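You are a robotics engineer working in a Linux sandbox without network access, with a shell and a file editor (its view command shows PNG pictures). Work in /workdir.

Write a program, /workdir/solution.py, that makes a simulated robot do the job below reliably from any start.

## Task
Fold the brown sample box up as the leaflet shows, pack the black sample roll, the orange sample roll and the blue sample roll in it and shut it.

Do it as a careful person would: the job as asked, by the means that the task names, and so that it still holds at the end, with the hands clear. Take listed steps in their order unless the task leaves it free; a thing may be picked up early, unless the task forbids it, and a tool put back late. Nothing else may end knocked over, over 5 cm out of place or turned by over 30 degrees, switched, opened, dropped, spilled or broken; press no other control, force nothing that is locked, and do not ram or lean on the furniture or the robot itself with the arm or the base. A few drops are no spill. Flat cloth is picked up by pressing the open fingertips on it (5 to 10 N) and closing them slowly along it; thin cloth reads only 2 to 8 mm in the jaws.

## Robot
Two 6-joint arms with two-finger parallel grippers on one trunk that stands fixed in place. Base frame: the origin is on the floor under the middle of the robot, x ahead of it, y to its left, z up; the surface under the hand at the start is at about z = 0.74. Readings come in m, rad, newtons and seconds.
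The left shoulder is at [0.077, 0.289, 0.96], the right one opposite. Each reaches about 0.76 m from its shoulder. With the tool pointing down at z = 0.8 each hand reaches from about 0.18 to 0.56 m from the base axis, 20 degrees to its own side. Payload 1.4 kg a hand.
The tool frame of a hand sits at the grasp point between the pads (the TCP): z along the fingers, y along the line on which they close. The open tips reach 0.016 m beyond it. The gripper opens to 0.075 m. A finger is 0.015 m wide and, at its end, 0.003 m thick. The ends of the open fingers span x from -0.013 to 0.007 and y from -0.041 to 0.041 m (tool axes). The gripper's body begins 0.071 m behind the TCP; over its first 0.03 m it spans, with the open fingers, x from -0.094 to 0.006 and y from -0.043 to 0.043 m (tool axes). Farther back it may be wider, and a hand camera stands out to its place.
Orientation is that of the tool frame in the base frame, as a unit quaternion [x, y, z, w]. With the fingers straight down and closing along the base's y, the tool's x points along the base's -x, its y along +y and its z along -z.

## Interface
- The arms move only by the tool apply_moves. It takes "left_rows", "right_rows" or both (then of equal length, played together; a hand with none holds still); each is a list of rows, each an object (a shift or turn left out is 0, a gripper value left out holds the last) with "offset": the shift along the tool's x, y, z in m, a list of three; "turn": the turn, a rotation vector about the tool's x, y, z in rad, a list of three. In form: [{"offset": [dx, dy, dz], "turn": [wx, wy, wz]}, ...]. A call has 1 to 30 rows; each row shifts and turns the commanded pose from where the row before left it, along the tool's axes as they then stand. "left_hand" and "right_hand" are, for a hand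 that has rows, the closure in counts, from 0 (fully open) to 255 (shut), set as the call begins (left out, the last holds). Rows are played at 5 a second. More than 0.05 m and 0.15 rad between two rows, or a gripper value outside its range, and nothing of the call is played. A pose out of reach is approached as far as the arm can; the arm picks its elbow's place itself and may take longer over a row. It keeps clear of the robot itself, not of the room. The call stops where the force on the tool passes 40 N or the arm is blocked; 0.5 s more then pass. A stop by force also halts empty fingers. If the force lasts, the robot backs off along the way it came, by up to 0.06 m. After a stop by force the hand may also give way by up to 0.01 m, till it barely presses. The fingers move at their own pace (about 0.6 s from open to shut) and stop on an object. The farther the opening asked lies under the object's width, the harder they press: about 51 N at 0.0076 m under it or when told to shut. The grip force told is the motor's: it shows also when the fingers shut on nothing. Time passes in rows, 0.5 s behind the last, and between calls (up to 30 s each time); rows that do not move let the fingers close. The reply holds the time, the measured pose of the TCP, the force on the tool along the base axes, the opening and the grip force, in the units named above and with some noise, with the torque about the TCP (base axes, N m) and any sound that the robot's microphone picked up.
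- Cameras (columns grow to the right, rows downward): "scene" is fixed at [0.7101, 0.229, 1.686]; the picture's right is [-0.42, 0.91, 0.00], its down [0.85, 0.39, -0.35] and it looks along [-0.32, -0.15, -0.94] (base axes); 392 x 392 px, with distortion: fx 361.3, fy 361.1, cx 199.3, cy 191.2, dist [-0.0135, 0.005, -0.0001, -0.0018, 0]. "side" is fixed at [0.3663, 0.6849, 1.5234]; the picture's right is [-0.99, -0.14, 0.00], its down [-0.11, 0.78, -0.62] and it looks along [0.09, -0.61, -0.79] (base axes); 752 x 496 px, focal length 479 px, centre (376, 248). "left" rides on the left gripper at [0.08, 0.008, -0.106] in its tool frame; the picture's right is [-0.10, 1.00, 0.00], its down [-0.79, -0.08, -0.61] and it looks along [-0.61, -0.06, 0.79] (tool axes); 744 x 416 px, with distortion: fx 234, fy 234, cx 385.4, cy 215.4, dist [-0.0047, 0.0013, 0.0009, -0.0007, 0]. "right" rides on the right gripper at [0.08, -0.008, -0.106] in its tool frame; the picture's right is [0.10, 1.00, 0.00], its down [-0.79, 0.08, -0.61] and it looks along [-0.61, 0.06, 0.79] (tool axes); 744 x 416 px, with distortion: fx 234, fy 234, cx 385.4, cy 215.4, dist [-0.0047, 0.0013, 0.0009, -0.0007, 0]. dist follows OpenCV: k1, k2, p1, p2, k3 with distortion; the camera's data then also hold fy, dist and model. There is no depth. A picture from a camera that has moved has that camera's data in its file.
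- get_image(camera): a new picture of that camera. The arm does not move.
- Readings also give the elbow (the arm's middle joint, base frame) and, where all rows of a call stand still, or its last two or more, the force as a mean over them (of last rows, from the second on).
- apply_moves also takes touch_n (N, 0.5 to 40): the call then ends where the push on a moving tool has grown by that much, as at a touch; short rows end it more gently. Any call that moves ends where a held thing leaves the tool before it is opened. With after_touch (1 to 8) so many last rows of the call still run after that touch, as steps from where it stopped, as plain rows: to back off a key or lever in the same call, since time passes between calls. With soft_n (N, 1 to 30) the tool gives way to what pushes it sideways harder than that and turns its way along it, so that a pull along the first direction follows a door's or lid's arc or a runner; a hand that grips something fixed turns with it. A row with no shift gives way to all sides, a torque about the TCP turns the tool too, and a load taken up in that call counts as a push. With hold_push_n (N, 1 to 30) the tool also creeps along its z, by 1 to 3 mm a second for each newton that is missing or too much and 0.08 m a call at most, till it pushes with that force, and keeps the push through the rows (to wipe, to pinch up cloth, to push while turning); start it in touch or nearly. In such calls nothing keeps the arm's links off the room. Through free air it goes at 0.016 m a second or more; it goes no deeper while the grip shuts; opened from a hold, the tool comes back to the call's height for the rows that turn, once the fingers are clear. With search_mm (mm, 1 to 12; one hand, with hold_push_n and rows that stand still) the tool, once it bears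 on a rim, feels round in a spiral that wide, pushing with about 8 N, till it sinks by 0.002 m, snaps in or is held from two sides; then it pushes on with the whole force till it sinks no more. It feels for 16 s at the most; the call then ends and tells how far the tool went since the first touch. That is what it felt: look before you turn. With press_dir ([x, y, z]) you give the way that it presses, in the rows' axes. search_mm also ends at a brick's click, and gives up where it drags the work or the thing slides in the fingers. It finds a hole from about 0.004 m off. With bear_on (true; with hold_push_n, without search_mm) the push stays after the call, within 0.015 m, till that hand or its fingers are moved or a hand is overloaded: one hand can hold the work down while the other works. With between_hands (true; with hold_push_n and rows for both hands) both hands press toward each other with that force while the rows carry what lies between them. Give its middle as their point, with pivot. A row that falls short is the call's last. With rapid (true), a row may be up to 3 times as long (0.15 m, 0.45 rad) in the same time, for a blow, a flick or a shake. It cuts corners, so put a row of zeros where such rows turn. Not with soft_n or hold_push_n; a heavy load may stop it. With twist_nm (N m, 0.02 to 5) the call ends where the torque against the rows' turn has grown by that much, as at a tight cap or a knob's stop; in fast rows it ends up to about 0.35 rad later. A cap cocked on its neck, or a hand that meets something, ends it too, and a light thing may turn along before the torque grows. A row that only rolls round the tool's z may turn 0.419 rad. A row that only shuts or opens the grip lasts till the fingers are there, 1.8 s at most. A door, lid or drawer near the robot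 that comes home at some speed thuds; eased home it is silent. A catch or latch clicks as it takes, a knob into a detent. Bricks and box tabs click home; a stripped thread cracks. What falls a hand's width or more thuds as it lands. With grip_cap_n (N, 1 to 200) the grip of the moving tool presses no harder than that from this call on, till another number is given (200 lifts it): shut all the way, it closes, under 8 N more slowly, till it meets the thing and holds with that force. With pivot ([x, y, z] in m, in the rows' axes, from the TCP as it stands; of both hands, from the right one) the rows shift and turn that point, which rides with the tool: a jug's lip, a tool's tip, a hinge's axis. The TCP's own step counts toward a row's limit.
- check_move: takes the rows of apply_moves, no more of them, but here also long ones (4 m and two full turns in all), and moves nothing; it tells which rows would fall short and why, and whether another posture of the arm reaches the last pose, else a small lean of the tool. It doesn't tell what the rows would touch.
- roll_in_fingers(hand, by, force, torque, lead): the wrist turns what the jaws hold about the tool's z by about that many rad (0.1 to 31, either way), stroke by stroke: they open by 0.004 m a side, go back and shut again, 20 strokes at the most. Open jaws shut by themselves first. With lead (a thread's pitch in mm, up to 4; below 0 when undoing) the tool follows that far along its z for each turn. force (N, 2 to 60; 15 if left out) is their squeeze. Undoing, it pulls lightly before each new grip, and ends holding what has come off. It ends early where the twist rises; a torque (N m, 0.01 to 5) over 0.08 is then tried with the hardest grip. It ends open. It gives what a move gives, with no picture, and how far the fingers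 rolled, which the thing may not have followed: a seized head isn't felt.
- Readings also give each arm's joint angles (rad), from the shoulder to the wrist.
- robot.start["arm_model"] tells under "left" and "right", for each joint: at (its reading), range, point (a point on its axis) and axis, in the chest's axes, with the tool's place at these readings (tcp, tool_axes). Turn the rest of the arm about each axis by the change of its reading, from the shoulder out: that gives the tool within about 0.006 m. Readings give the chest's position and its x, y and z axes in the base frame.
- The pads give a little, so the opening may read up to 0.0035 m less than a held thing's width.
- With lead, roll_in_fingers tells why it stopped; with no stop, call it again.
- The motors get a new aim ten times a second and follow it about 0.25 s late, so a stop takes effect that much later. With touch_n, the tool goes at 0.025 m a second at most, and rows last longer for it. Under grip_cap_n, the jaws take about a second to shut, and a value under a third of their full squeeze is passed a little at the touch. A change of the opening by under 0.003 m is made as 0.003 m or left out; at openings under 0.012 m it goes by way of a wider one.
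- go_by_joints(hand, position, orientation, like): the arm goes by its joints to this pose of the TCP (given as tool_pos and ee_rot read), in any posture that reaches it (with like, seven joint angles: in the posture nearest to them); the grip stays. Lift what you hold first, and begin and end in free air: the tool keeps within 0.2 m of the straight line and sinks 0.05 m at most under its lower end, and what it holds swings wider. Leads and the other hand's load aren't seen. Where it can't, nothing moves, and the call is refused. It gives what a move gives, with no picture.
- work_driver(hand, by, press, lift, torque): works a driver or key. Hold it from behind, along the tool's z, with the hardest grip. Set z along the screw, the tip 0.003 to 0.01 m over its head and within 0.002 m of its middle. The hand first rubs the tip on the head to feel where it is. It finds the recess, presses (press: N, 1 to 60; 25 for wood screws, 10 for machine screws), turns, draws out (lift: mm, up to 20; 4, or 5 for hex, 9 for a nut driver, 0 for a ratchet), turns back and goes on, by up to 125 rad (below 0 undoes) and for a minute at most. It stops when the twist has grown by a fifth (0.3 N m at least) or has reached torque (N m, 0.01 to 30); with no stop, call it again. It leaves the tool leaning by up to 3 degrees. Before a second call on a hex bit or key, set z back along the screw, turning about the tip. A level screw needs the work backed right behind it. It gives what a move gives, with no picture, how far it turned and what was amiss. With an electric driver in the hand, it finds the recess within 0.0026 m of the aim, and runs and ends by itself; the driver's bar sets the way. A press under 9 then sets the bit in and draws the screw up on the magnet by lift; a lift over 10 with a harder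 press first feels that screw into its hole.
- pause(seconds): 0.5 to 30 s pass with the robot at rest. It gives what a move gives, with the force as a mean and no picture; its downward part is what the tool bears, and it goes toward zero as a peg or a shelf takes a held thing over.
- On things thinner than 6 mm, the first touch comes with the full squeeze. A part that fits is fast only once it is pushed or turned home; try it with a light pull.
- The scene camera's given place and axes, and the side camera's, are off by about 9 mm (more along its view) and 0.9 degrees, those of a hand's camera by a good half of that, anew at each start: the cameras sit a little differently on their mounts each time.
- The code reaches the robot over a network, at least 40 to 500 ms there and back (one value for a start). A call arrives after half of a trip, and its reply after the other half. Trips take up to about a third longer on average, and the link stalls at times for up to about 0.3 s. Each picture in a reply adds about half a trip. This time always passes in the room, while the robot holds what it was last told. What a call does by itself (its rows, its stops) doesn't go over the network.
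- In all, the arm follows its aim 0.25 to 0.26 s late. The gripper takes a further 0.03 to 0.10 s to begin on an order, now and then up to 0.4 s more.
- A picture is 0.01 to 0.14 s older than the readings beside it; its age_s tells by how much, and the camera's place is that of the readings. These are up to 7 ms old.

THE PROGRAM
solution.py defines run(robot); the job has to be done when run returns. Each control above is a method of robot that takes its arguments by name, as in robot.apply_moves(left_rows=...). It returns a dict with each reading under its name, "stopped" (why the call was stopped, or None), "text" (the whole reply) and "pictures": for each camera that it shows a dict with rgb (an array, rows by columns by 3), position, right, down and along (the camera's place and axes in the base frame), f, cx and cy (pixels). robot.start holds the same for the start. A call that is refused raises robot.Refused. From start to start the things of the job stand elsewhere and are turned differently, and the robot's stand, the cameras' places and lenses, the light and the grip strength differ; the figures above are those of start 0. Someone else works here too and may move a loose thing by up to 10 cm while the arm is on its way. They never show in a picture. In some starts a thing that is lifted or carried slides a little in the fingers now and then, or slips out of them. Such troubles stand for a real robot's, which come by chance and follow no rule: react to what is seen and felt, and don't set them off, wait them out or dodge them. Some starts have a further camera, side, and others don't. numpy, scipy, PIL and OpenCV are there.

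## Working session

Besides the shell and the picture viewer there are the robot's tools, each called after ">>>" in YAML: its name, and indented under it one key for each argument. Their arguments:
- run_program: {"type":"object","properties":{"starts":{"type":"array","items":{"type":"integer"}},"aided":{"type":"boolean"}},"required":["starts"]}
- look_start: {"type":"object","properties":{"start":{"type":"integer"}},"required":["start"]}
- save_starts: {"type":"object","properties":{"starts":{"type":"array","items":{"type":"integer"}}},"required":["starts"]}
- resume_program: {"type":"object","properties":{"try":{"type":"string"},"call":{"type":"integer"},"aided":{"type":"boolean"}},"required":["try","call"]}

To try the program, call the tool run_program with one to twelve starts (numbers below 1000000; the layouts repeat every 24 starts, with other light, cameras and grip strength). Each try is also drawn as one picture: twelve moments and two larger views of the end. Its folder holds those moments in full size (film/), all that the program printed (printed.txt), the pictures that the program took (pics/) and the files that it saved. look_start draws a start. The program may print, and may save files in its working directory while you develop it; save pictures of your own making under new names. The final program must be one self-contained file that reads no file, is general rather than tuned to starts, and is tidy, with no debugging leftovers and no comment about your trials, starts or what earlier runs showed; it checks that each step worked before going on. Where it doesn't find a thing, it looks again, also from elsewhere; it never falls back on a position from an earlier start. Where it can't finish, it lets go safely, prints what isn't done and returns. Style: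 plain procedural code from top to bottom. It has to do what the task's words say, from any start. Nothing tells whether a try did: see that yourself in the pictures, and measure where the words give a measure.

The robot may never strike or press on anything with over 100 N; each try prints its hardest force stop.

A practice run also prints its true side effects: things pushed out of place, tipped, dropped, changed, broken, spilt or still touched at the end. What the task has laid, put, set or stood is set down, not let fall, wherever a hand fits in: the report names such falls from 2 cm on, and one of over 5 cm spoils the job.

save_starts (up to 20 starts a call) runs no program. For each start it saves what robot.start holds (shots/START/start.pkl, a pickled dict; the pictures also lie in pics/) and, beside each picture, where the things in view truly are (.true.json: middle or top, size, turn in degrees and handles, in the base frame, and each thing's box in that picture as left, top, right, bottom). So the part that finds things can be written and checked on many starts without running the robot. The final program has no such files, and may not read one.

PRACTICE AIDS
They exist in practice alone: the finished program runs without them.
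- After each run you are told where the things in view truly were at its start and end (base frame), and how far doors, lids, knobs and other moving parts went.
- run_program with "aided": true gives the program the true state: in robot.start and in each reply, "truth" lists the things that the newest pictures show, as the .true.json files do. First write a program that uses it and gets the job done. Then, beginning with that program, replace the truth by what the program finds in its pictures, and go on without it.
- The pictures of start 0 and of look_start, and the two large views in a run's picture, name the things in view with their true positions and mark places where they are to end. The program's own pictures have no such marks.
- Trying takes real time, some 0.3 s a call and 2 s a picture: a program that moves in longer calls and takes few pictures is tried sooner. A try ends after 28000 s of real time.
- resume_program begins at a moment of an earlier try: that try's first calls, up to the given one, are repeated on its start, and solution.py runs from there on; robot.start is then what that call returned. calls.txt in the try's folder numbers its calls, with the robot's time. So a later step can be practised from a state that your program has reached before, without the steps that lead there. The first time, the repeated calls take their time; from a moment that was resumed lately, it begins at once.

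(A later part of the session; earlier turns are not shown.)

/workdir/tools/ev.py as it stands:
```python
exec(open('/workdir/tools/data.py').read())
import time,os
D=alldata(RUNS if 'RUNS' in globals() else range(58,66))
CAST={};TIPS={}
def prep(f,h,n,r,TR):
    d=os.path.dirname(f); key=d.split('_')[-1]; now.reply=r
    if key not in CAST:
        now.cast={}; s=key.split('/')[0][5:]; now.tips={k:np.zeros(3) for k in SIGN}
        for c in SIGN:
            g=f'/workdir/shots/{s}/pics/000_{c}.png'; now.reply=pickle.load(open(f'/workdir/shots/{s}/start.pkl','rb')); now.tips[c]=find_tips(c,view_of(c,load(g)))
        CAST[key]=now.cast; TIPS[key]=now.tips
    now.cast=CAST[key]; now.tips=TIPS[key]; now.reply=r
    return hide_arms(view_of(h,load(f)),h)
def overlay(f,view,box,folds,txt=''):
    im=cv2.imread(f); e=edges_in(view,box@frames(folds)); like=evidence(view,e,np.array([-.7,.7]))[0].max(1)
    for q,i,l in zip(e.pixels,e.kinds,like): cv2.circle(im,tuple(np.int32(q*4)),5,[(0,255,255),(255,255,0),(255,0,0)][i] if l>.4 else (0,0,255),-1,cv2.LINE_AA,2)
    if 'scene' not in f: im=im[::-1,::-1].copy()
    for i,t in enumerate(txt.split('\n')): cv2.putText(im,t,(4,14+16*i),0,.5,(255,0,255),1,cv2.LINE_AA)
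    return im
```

```bash
cd /workdir; cat src/f_front.py src/g_lid.py src/z_dev.py; cat mk; cat exp/h5.py; cat exp/h7.py
```

```text
# ------------------------------------------------------------------ tipping the box by a side wall

def tipping_ways():
    """Ways to hold a side wall and tip the box forward about its front crease."""
    tips = np.array([spin(X, angle, np.array([0, -0.0866, 0])) for angle in np.linspace(0, 55, 6)])
    grips = wall_grips([(slant, -0.05) for slant in (22, 12, 32, 0)])
    return np.concatenate([grips[:, None] @ BACK, tips @ grips[:, None]], 1)


def tip_box(hand, *needs):
    """Tip the box onto its front wall: the table bends that wall, which then stays off the table."""
    index, suits = best_way(hand, tipping_ways())
    print('tip', index, suits)
    tools = tipping_ways()[index, 1:]
    park(OTHER[hand])
    if take(hand, side_at(tools[0]), tools[0]):
        for i, tool in enumerate(tools[1:]):
            move(hand, pushing(hand, tool, -min(3 + i, 6) * Z))
            tell('  tip', hand)
        wait(8)
        move(hand, *[command_for(hand, tool) for tool in tools[::-1]])
        carry_for(hand, tools[0], *needs)
    let_go(hand, tools[0], 0.035)


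# ------------------------------------------------------------------ the front wall

def strip(front, top, inner):
    return frame('inner wall', {'front wall': front, 'wall top': top, 'inner wall': inner})


# front wall, wall top, inner wall; the tool's lean; the push along v and z
ROLL_OVER = [(18, 0, 0, 28, 0, 0), (36, 1, 1, 28, 0, 1), (55, 3, 2, 28, 1, 1), (76, 6, 4, 25, 2, 0), (88, 14, 9, 20, 3, -1),
             (89, 35, 12, 14, 3, -3), (89, 55, 12, 8, 2, -5), (89, 75, 40, 4, 0, -12)]
ROLL_WIDTH, ROLL_AT = 0.05, -0.03


def roll_over_ways():
    """The finger that is nearer to the lid follows one spot of the inner wall; the other ends outside the front wall."""
    ways = []
    for pitch in (25, 18, 32):
        tools = [tip_at(carried(strip(*folds), (ROLL_AT, -0.16, 0)), spin(X, lean) @ downward(0, pitch),
                        TIP + Y * (ROLL_WIDTH / 2 + 0.001)) for *folds, lean, _, _ in ROLL_OVER]
        pinch, aside = [tip_at((ROLL_AT, -0.0832, 0.015), downward(0, each)) for each in (pitch, 38)]
        start = shift(0, -0.025, 0) @ tools[0]
        ways.append([shift(0.06 * Z) @ start, start, *tools, pinch, aside, shift(0.06 * Z) @ aside])
    return np.array(ways)


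def top_press_ways():
    tools = np.array([tip_at((u, -0.082, 0.041), leaning(yaw, toward, lean)) for lean, toward in
                      ((0, 0), (12, 90), (12, 180), (20, 90), (20, 135)) for u in (0.045, 0.06) for yaw in (90, -90, 60, -60)])
    return np.stack([shift(Z * z) @ tools for z in (0, 0.04, -0.02)], 1)


def press_wall_top(hand):
    ways = top_press_ways()
    index, suits = best_way(hand, ways, arm_balls(OTHER[hand], reading(OTHER[hand])))
    print('press', index, suits)
    tool, above, _ = ways[index]
    move(hand, reading(hand), shift(0.08 * Z) @ reading(hand))
    move(hand, *[command_for(hand, each) for each in (shift(0, 0.06, 0.01) @ above, above)])
    look(hand)
    settle(hand, command_for(hand, shift(0.015 * Z) @ tool))
    for push in (5, 12, 20, 28, 35):
        move(hand, pushing(hand, tool, -push * Z), step=0.008)
        tell(f'  push {push}', hand)
    now.robot.get_image(camera=OTHER[hand])
    withdraw(hand)


def roll_front_wall_over(hand):
    ways = roll_over_ways()
    index, suits = best_way(hand, ways)
    print('roll', index, suits)
    above, start, *tools, pinch, aside, clear = ways[index]
    hold_down(OTHER[hand], floor_holds(0.025), ways[index], -25 * Z)
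    approach(hand, above, ROLL_WIDTH)
    settle(hand, command_for(hand, start))
    for tool, stage in zip(tools[:-2], ROLL_OVER):
        move(hand, pushing(hand, tool, [0, *stage[-2:]]), step=0.012)
        tell(f'  {stage[:3]} {(carried(tool, TIP) * 1000).round()}', hand)
    for push in np.arange(1.5, -6, -1.5):
        move(hand, pushing(hand, tools[-2], [0, push, -4]), step=0.012); tell(f'  ready {push}', hand)
        move(hand, pushing(hand, tools[-1], [0, push - 1, -12]), step=0.012); tell(f'  down {push}', hand)
        if carried(in_box(hand), TIP)[2] < 0.028:
            break
    move(hand, *[pushing(hand, pinch, -3 * Z)] * 5, width=0, grip_cap_n=200)
    tell('pinch', hand)
    set_jaws(hand, 0, 14)
    move(hand, command_for(hand, aside))
    tell('aside', hand); mark('pinch')
    press_wall_top(OTHER[hand])
    set_jaws(hand, 0.04)
    move(hand, reading(hand), command_for(hand, clear))
    look(hand)


def roll_over_needs():
    return [('left', floor_holds(0.025)), ('left', top_press_ways()), ('right', roll_over_ways()[:, 1::2])]


# ------------------------------------------------------------------ the back wall, and the lid's wings and flap

WINGS = ('right lid wing', 'left lid wing')
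NOSE = spin(X, 25, np.array([0, -0.088, 0]))


def front_holds():
    tools = np.array([tip_at((u, -0.083, 0.018), downward(yaw, pitch)) for pitch in (15, 0, 28)
                      for u in (0, -0.03) for yaw in (0, 180)])
    return np.stack([tools, tools @ BACK, shift(-0.015 * Z) @ tools, NOSE @ tools], 1)


def hold_front(work):
    """Grip the finished front wall and press it on the table, clear of the poses at which the left hand will work."""
    ways = front_holds()
    index, suits = best_way('right', ways, arm_balls('left', now.box @ work))
    print('front hold', index, suits)
    now.hold = ways[index, 0]
    take('right', now.hold)
    bear_down()


def bear_down():
    move('right', pushing('right', now.hold, -14 * Z), step=0.012)


def led(panel, grip, stages):
    """Tool poses that lead a held panel through stages of the back wall's angle and its own."""
    return [frame(panel, {**now.folds, 'back wall': back - now.folds['lid'], panel: angle}) @ grip for back, angle in stages]


def with_ends(tools):
    return [tools[0] @ BACK, *tools, tools[-1] @ BACK]


def swing_ways():
    stages = [(tilt, 0) for tilt in (45, 58, 70, 83, 97, 80, 62)]
    first = NOSE @ frame('lid flap', {**now.folds, 'lid flap': now.folds['lid flap'] + 15})
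    return np.array([with_ends([first @ grip, *led('lid flap', grip, stages)])
                     for grip in grips_on((0, 0.3), -90 + np.array([0, 15, -15, 30, -30]))])


def raise_back_wall():
    """The right hand tips the box forward, so that the left can take the lid by its flap and swing it up."""
    index, suits = best_way('left', swing_ways())
    print('swing', index, suits)
    _, first, *tools, clear = swing_ways()[index]
    move('right', *[command_for('right', shift(0.003 * Z) @ blend(now.hold, NOSE @ now.hold, part)) for part in (0, 1)])
    flat, now.box = now.box, now.box @ NOSE
    take('left', inverse(NOSE) @ first)
    tell('  taken', 'left')
    now.seen['left'], now.box = now.seen['left'] @ inverse(NOSE), flat
    move('left', command_for('left', blend(first, tools[0], 0.5)))
    move('right', command_for('right', now.hold))
    bear_down()
    turn_held(tools, clear, 2, 30)


def turn_held(tools, clear, back, seconds):
    """Lead a held panel through these poses; keep it a while at the one before the last few, which bring it back."""
    for tool in tools[:-back]:
        move('left', command_for('left', tool)); tell('  ', 'left')
    settle('left', command_for('left', tools[-back - 1])); tell('  settled', 'left')
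    for _ in range(seconds // 30):
        wait(30)
    tell('  held', 'left')
    move('left', *[command_for('left', tool) for tool in tools[-back:]])
    set_jaws('left', 0.025)
    move('left', command_for('left', clear))
    look('left')


def lid_tilt():
    return now.folds['back wall'] + now.folds['lid']


def wing_ways(wing, last):
    su, first, rest = np.sign(PANELS[wing][1][0]), now.folds[wing] + 10, lid_tilt()
    grips = [(True, 20), (True, 10), (True, 30), (True, 0), (False, 35), (False, 48)]
    turns = first + (last - first) * np.array([0, 0.2, 0.4, 0.6, 0.8, 1, 0.8])
    return np.array([with_ends(led(wing, grips_on((0.094 * su, 0.257), [-90 - su * slant])[int((su > 0) == camera_in)],
                                   zip(rest + rise * np.array([0, 0.5, 0.9, 1, 1, 1, 1, 0.6]), [*turns, 0.61 * last])))
                     for camera_in, slant in grips for rise in (15, 0, 30)])


def flap_ways(rest):
    first = now.folds['lid flap'] + 15
    return np.array([with_ends(led('lid flap', grip, [*zip(np.linspace(rest, low, 6), np.linspace(first, 148, 6)),
                                                     (low + 10, 115), (rest - 5, 90)]))
                     for low in (28, 20) for grip in grips_on((0, 0.3), -90 + np.array([0, 15, -15, 30, -30]))])


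def fold_in_air(ways, seconds):
    """Take a panel of the raised lid by its faces, turn it well past square and keep it there a while."""
    index, suits = best_way('left', ways, arm_balls('right', reading('right')))
    print('air', index, suits)
    _, first, *tools, clear = ways[index]
    take('left', first, 0.045)
    tell('  taken', 'left')
    turn_held(tools, clear, 2, seconds)


def shift_held(*needs):
    """Carry the box by its front wall to where it suits the needs."""
    needs = (*needs, ('right', np.array([[now.hold, shift(-0.015 * Z) @ now.hold]])))
    if min(room(now.box), *[best_way(hand, ways)[1] for hand, ways in needs]) < 0.15:
        move('right', command_for('right', now.hold))
        carry_for('right', now.hold, *needs)
        bear_down()


# ------------------------------------------------------------------ shutting the lid

def lid_push(first, last, lean, aside):
    """The shut fingers follow one spot on the back of the lid."""
    tools, pushes = [], []
    for tilt in np.arange(first, last + 1, 3):
        back = min(0.8 * tilt, 86)
        lid = frame('lid', {'back wall': back, 'lid': tilt - back})
        leant = np.interp(tilt, (60, 130), (lean, 22))
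        spot = (0, 0.25, -0.002 - 0.04 * max(sin(110 - tilt - leant), 0))
        tools.append(tip_at(carried(lid, spot), spin(-X, leant) @ downward(0, aside)))
        pushes.append(lid[:3, :3] @ (Z - np.interp(tilt, (60, 100, 140, 175), (0, 0.5, 0.5, 0)) * Y))
    return np.array(tools), np.array(pushes)


LID_PUSHES = [(lean, aside) for lean in (48, 38) for aside in (10, 0, 25)]


def lid_push_ways():
    ways = [lid_push(35, 180, *each)[0][::8] for each in LID_PUSHES]
    return np.array([[shift(0, 0.06, 0.07) @ way[0], shift(0.03 * Y) @ way[0], *way] for way in ways])


def push_lid(last):
    index, suits = best_way('left', lid_push_ways())
    print('push', index, suits)
    tools, pushes = lid_push(lid_tilt(), last, *LID_PUSHES[index])
    approach('left', shift(0, 0.06, 0.07) @ tools[0], 0, 0.98)
    move('left', command_for('left', shift(0.035 * Y) @ tools[0]))
    lead('left', tools, pushes, 2, 6)
    return tools


def bend_lid_up():
    """While the box is still held, bend the lid well forward, so that it will stand nearly upright."""
    tools = push_lid(124)
    wait(30); tell('  held', 'left')
    move('left', *[command_for('left', tool) for tool in (*tools[:4:-5], shift(0, 0.05, 0.05) @ tools[5])])
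    look('left')


def stop_ways():
    tools = np.array([tip_at((0, -0.094, 0.014), leaning(yaw, -90 + aside, lean))
                      for lean in (35, 25) for aside in (0, -25, 25) for yaw in (0, 90, 45)])
    return np.stack([tools, shift(0, -0.02, 0.06) @ tools], 1)


def shut_lid():
    stop, above = stop_ways()[best_way('right', stop_ways())[0]]
    approach('right', above, 0)
    settle('right', command_for('right', stop))
    tools = push_lid(180)
    look('right'); mark('down')
    if now.folds['lid'] < 65:
        return
    if carried(in_box('left'), TIP)[2] > 0.052:
        move('left', pushing('left', tools[-4], -3 * Z), step=0.012)
        settle('right', command_for('right', shift(0, -0.004, 0.039) @ stop))
        for push in (0.008, 0.016, 0.024):
            move('right', pushing('right', shift(0, push, 0.039) @ stop, 2 * Y), step=0.008); tell(f'  tuck {push}', 'right')
            move('left', pushing('left', tools[-1], -5 * Z), step=0.008); tell('  ', 'left')
            if carried(in_box('left'), TIP)[2] < 0.052:
                break
        move('right', command_for('right', shift(0, -0.01, 0.039) @ stop))
    for push in (5, 10, 16, 24):
        move('left', pushing('left', tools[-1], -push * Z), step=0.012); tell(f'  press {push}', 'left')
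    look('right'); mark('pressed')
    wait(20)
    for tool in tools[:-14:-3]:
        move('left', command_for('left', shift(0.004 * Z) @ tool), step=0.012); tell('  ease', 'left')


# ================= development overlay
import pickle, base64, time
np.set_printoptions(precision=3, suppress=True, linewidth=200)
OLD = {}; exec(OLDSRC, OLD); SH = OLD['SH']; TR = {}
class Spy:
    def __init__(s, robot, n): s.r = robot; s.n = n; s.start = robot.start; s.note(robot.start, 'start')
    def note(s, r, name):
        tr = r.get('truth')
        if tr: TR.update({t['name'].replace('brown sample box', '').strip(): t for t in (tr['things'] if isinstance(tr, dict) else tr)})
        if tr and 'lid' in (names := [t['name'].replace('brown sample box', '').strip() for t in (tr['things'] if isinstance(tr, dict) else tr)]) and 'back wall' not in names: guess_bw()
        with open('log.pkl', 'ab') as f: pickle.dump((s.n, name, {k: v for k, v in r.items() if k != 'pictures'}, dict(getattr(now, 'command', {})), dict(TR)), f)
        ex = [l for l in r['text'].split('\n') if l and not l.startswith(('left_', 'right_', 'chest', 't:', 'stopped')) and 'allow a turn' not in l and 'stops so far' not in l]
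        if name == 'apply_moves' and (ex or r['stopped']): print('   |', s.n, str(r['stopped'] or '')[:80], ' / '.join(ex)[:170])
    def __getattr__(s, name):
        def call(**kw):
            s.n += 1; r = getattr(s.r, name)(**kw); s.note(r, name); return r
        return call
def guess_bw():
    p = carried(inverse(tbox()), TR['lid']['pivot']); TR['back wall'] = {'now': float(np.degrees(np.arctan2(p[2] - 0.0015 - 2 * (TR['']['centre'][2] - 0.7415), p[1] - 0.0866)))}
def tfolds(): return {k: TR[k]['now'] if k in TR else 0 for k in SH}
def tbox(): return lying(*TR['']['centre'][:2], TR['']['yaw'])
def tell(tag='', hand=None):
    s = f"{now.robot.n} {tag} " + ' '.join(f'{SH[k]}{v:.0f}' for k, v in tfolds().items() if abs(v) > 2.5 and (not WATCH or SH[k] in WATCH)) + ' box %.3f %.3f %.0f' % (*TR['']['centre'][:2], TR['']['yaw']) + (' tilt%d' % TR['']['tilt'] if TR['']['tilt'] else '')
    if hand: s += f" tip{(carried(in_box(hand), TIP) * 1000).round().astype(int).tolist()} w{opening(hand) * 1000:.1f} F{(now.box[:3, :3].T @ now.reply[hand + '_contact_force']).round().astype(int).tolist()}".replace(', ', ',')
    print(s)
WATCH = []; DRY = False
import builtins
def print(*a):
    if DRY: return builtins.print(*a)
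    with open('out.txt', 'a') as f: builtins.print(*[round(x, 2) if isinstance(x, float) else x for x in a], file=f)
def tup(T): return T[:3, 3].copy(), T[:3, :3].copy()
def look(hand):
    cam = now.robot.get_image(camera=hand)['pictures'][hand]; po = OLD['toolof'](hand, cam); w = opening(hand)
    if hand not in now.white:
        c = OLD['find_tips'](cam, po, w); print('tips', hand, c[0] * 1000, c[2]); now.tips[hand], now.white[hand] = c[:2]
    now.folds = tfolds()
    if TR['']['tilt'] < 6: now.box = tbox()
    f = OLD['fit']([(cam, *OLD['colours'](cam, now.white[hand]), OLD['gripper_mask'](cam, (po[0] + po[1] @ now.tips[hand], po[1]), w).astype(np.float32))], tup(now.box), {SH[k]: v for k, v in now.folds.items()}, {})
    if f is None or f['found'] < 25: print('   poor fit', f and f['found'])
    if f is not None: now.seen[hand] = pose_of(*f['box'])
def room(boxes):
    return np.minimum((0.605 - carried(boxes, corners(now.folds))[..., 0].max(-1)) / 0.02, (carried(boxes, (0, 0.068, 0))[..., 0] - 0.28) / 0.03)
def mark(name):
    tell('MARK ' + name); pickle.dump((now.robot.n, {k: v for k, v in vars(now).items() if k not in ('robot', 'reply')}, TR), open(f'state_{name}.pkl', 'wb'))
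def traced(name):
    f = globals()[name]
    def g(*a, **k):
        r = f(*a, **k); tell(name + ('' if r is None else f'={r}'), a[0] if a and isinstance(a[0], str) and a[0] in SIGN else None); return r
    globals()[name] = g
def begin(robot):
    n = 0
    if STATE: n, st, tr = pickle.loads(base64.b64decode(STATE)); vars(now).update(st); TR.update(tr)
    now.robot = Spy(robot, n); now.reply = robot.start
    if 'left_tool_pos' not in now.reply: now.reply = now.robot.pause(seconds=0.5)
    if not STATE:
        now.command = {h: reading(h) for h in SIGN}; now.tips = {h: np.zeros(3) for h in SIGN}; now.white = {}; now.box, now.folds = tbox(), tfolds(); now.seen = {h: now.box for h in SIGN}
def calib(hand):
    set_jaws(hand, 0.075); travel(hand, shift(0.36, 0.3 * SIGN[hand], 0.85) @ downward(0)); look(hand)
#!/usr/bin/env python3
# ./mk EXP [RUN MARK [CALL]]
import sys,glob,base64,pickle
src=''.join(open(f).read() for f in sorted(glob.glob('/workdir/src/[a-y]_*.py')))
st=''
if len(sys.argv)>2:
    a=sys.argv[2].split(':'); d=glob.glob(f'/workdir/runs/{int(a[0]):03d}_'+('start'+a[1] if a[1:] else '*'))[0]; n,now,TR=pickle.load(open(f'{d}/state_{sys.argv[3]}.pkl','rb'))
    if len(sys.argv)>4:
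        f=open(d+'/log.pkl','rb'); n=int(sys.argv[4])
        while True:
            e=pickle.load(f)
            if e[0]==n: now['command'],TR=e[3],e[4]; break
    st=base64.b64encode(pickle.dumps((n,now,TR))).decode(); print('resume',d.split('/')[-1],n)
src+='\nOLDSRC=%r\nSTATE=%r\n'%(open('/workdir/exp/lib.py').read()+open('/workdir/exp/see.py').read(),st)+open('/workdir/src/z_dev.py').read()+open(f'/workdir/exp/{sys.argv[1]}.py').read()
compile(src,'s','exec'); open('/workdir/solution.py','w').write(src)
def run(robot):
    begin(robot); WATCH[:]='BW LID FL'.split()
    stop, above = stop_ways()[best_way('right', stop_ways())[0]]
    tools,_=lid_push(60,180,*LID_PUSHES[0])
    tell('go','left'); tell('go','right')
    settle('right', command_for('right', shift(0, -0.002, 0.036) @ stop)); look('right')
    settle('right', command_for('right', shift(0, -0.002, 0.036) @ stop)); tell('ready','right')
    base=now.command['right']; inward=now.box[:3,1]
    for push in range(0,16,2):
        move('right', loaded('right', shift(0.012*inward) @ base, push*inward), step=0.008); tell(f'  tuck {push}', 'right'); tell('  ','left')
        if now.folds['lid']>81 or tfolds()['lid']>81: break
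    move('right', base)
    mark('tucked')
    for push in (5, 10, 16, 24):
        move('left', pushing('left', tools[-1], -push * Z), step=0.012); tell(f'  press {push}', 'left')
    look('right'); mark('pressed')
    wait(20)
    for tool in tools[:-14:-3]:
        move('left', command_for('left', shift(0.004 * Z) @ tool), step=0.012); tell('  ease', 'left')
    wait(10); look('right'); tell('end')
for n in ('drag_to','hold_down','fold_held_side','take','move_box_for','tip_box'): traced(n)
def tray(robot):
    park('right'); calib('left'); calib('right'); park('right'); WATCH[:]='LS RS BW'.split()
    drag_for(*heave_needs()); mark('placed')
    grip=take_right_side(); mark('heaved')
    if opening('left')<0.001: return
    fold_held_side('right side',grip,OVERBENT,lambda:[('left',side_takes('left side'))]); mark('rs')
    if now.folds['left side']<15: return
    fold_side('left side',OVERBENT,lambda:ear_needs('left',BACK_EARS)); mark('sides'); WATCH[:]='LS RS LBE RBE'.split()
    if min(now.folds[s] for s in SIDES)<60: return
    fold_ears('left',BACK_EARS,150,80); mark('be'); WATCH[:]='LS RS LFE RFE FW WT IW'.split()
    fold_ears('right',FRONT_EARS,144,78); mark('fe')
    move_box_for(('right',tipping_ways()))
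    tip_box('right',*roll_over_needs()); mark('strip')
    move_box_for(*roll_over_needs())
    roll_front_wall_over('right'); mark('fw')
def run(robot):
    begin(robot); tray(robot)
```

```bash
cd /workdir; cat /tmp/e6.py; cat tools/dry.py tools/N.py tools/lg.py; ls exp
```

```text
exec(open('/workdir/tools/ev.py').read().replace("D=alldata","#"))
I=[]
for s in map(int,sys.argv[2:]):
    st=pickle.load(open(f'/workdir/shots/{s}/start.pkl','rb')); now.reply=st; now.cast={}; now.tips={h:np.zeros(3) for h in SIGN}
    T={t['name'].replace('brown sample box','').strip():t for t in json.load(open(f'/workdir/shots/{s}/pics/000_scene.true.json'))['things']}
    now.folds={p:0 for p in NAMES[1:]}; now.doubts={p:.3 for p in NAMES[1:]}; V=[]; t0=time.time(); txt=''
    for c in ('scene','left','right'):
        v=view_of(c,st['pictures'][c])
        if c in SIGN: now.tips[c]=find_tips(c,v)
        hide_arms(v,c)
        b,_,_,q=find_box(v,ANYWHERE if c=='scene' else place_of(now.box)+NEAR_BY/3)
        if c=='scene': now.box=lying_at(place_of(b))
        txt+=f' {c[0]} q{q:.2f} {((place_of(b)-place_of(tbox(T)))*[1000,1000,1]).round().astype(int)}'
        if q>.6: v.pose=now.box@inverse(b)@v.pose; V.append(v)
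    chart_table(V); fix=tbox(T)@inverse(now.box)
    im=np.uint8(np.dstack([(now.apart<0)*150+50,(now.inside>0)*120+50,(now.apart<0)*150+50])); px=lambda p:tuple(np.int32((np.array(p[:2])-MAP_CORNER)/CELL)[::-1].tolist())
    for p in carried(now.box,RIM): cv2.circle(im,px(p),0,(0,120,255))
    for r in ROLLS:
        o=[find_roll(v,r,CELLS[now.inside.ravel()>0]) for v in V]; tr=T[r+' sample roll']['centre']
        txt+=f' |{r[:3]} '+' '.join(f'{w:.1f}/{np.linalg.norm((carried(fix,p)-tr)[:2])*1000:.0f}' for p,w in o); cv2.circle(im,px(tr),5,(255,255,255))
    print(s,txt,'%.0fs'%(time.time()-t0)); cv2.putText(im,str(s),(2,12),0,.5,(255,255,255)); I.append(im)
tile(I,5,sys.argv[1])
# dry.py START [k=v ...]: run solution.py on a kinematic fake robot (truth static; state from the embedded mark if any)
import sys,pickle,os,numpy as np,time
os.chdir('/tmp'); G={}; exec(open('/workdir/solution.py').read(),G); now=G['now']; R=G['Rotation']
st=pickle.load(open(f'/workdir/shots/{sys.argv[1]}/start.pkl','rb'))
import json,glob
P=json.load(open('/workdir/tools/poses.json')); P=P[sys.argv[1]] if isinstance(P,dict) else P[int(sys.argv[1])]
if sys.argv[1]=='16' and len(sys.argv)>2 and sys.argv[2]=='r': G['STATE']=G['STATES'] if 'STATES' in G else G['STATE']
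else: G['STATE']=''
class Fake:
    def __init__(s):
        s.T={h:G['pose_of'](st[h+'_tool_pos'],R.from_quat(st[h+'_ee_rot']).as_matrix()) for h in G['SIGN']}; s.w={h:.075 for h in s.T}; s.t=0
        if G['STATE']: s.T=dict(pickle.loads(G['base64'].b64decode(G['STATE']))[1]['command'])
        s.start=s.rep()
    def rep(s):
        r={'stopped':None,'text':'','t':s.t}
        for h,T in s.T.items(): r.update({h+'_tool_pos':T[:3,3].copy(),h+'_ee_rot':R.from_matrix(T[:3,:3]).as_quat(),h+'_opening':max(s.w[h],.002),h+'_contact_force':np.zeros(3),h+'_moment':np.zeros(3)})
        return r
    def apply_moves(s,**k):
        for h in s.T:
            if h+'_hand' in k: s.w[h]=.075*(1-k[h+'_hand']/255)
            for row in k.get(h+'_rows',[]):
                s.T[h]=s.T[h]@G['pose_of'](row['offset'],R.from_rotvec(row['turn']).as_matrix()); s.t+=.2
                o=G['OTHER'][h]; g=G['gap_between'](G['posture'](h,s.T[h])[2],G['arm_balls'](o,s.T[o]))
                if g<0 and not s.__dict__.get('said',-9)>s.t-3: print('   !!! arms',h,round(g,3)); s.said=s.t
        s.t+=.8; return s.rep()
    def pause(s,seconds): s.t+=seconds; return s.rep()
    def get_image(s,camera): s.t+=.5; return {'text':'','stopped':None}
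if not G['STATE']: G['TR']['']={'centre':P[:2],'yaw':np.degrees(P[2]),'tilt':0}
def look(h): now.seen[h]=now.box; now.folds=G['tfolds'](); G['TR']['']={'centre':now.box[:2,3],'yaw':G['yaw_of'](now.box),'tilt':0}
G['look']=look; tell=G['tell']; G['tell']=lambda tag='',h=None: None if tag.startswith(' ') else tell(tag+' t%d'%now.reply['t'],h)
mv=G['move']
def move(h,*p,**k):
    r=mv(h,*p,**k)
    if not r: print('   !!! short',h,sys._getframe(1).f_code.co_name,G['posture'](h,p[-1])[0].round(2),'%.3f'%G['posture'](h,p[-1])[1])
    return r
G['move']=move
def after(name,fn):
    f=G[name]
    def g(*a,**k): r=f(*a,**k); G['TR'].update({p:{'now':v} for p,v in fn(*a).items()}); now.folds=G['tfolds'](); return r
    G[name]=g
for n,fn in {'take_right_side':lambda:{'left side':33,'right side':82},'fold_held_side':lambda s,*a:{s:88,s.replace('side','front ear'):-22,s.replace('side','back ear'):-22},'tip_box':lambda *a:{'front wall':28},'raise_back_wall':lambda:{'back wall':55}}.items():
    if n in G: after(n,fn)
tk=G['take']
def take(h,p,*a):
    r=tk(h,p,*a)
    if 'ear' in p: G['TR'][p]={'now':88}
    return r
G['take']=take
G['DRY']=True; G['run'](Fake())
import sys,glob,pickle,json
sys.path.insert(0,'/workdir/tools')
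exec(''.join(open(f).read() for f in sorted(glob.glob('/workdir/src/[a-y]_*.py'))))
np.set_printoptions(precision=3,suppress=True,linewidth=200)
SH={'left side':'LS','right side':'RS','left front ear':'LFE','right front ear':'RFE','left back ear':'LBE','right back ear':'RBE','front wall':'FW','wall top':'WT','inner wall':'IW','back wall':'BW','lid':'LID','lid flap':'FL','left lid wing':'LW','right lid wing':'RW'}
def lying(*p): return lying_at(p)
def yaw_of(T): return place_of(T)[2]
def rundir(n,s=''): return sorted(glob.glob(f'/workdir/runs/{n:03d}_*{s}'))[0]
def readlog(d):
    out=[]
    with open(d+'/log.pkl','rb') as f:
        while True:
            try: out.append(pickle.load(f))
            except EOFError: return out
def ypr(T):
    M=T[:3,:3]*[-1,1,-1]; return np.degrees([np.arctan2(-M[0,1],M[1,1]),-np.arctan2(-M[2,0],M[2,2]),np.arcsin(M[2,1])])
def tbox(TR): return lying(*TR['']['centre'][:2],TR['']['yaw'])
def tfolds(TR): return {k:TR[k]['now'] if k in TR else 0 for k in SH}
def tile(I,c,name='a'):
    while len(I)%c: I.append(0*I[0])
    cv2.imwrite(f'/workdir/v/{name}.png',np.vstack([np.hstack(I[i:i+c]) for i in range(0,len(I),c)]))
exec(open('/workdir/tools/N.py').read())
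h=sys.argv[4] if len(sys.argv)>4 else 'left'; W=sys.argv[5].split(',') if len(sys.argv)>5 else SH.values()
for n,name,r,c,TR in readlog(rundir(int(sys.argv[1].split(":")[0]),"start"+sys.argv[1].split(":")[1] if ":" in sys.argv[1] else "")):
    if int(sys.argv[2])<=n<=int(sys.argv[3]) and 'left_tool_pos' in r:
        now.reply=r; B=tbox(TR); T=inverse(B)@reading(h); C=inverse(B)@c[h]; i=lambda v:str(np.round(v).astype(int).tolist()).replace(' ','')
        print(n,i(carried(T,TIP)*1000),i(ypr(T)),'c',i(carried(C,TIP)*1000),i(ypr(C)),'w%.0f g%.0f'%(opening(h)*1000,r[h+'_grasp_force']),'F',i(B[:3,:3].T@r[h+'_contact_force']),' '.join(f'{SH[k]}{v:.0f}' for k,v in tfolds(TR).items() if abs(v)>2 and SH[k] in W),'e%.2f'%ease(h,c[h],floor=0),(r['stopped'] or '')[:20])
e1.py
e2.py
e3.py
e4.py
e5.py
e6.py
e7.py
f1.py
f2.py
f3.py
fold.py
g1.py
h1.py
h2.py
h3.py
h4.py
h5.py
h6.py
h7.py
hand.py
lib.py
see.py
side.py
turn.py
two.py
```

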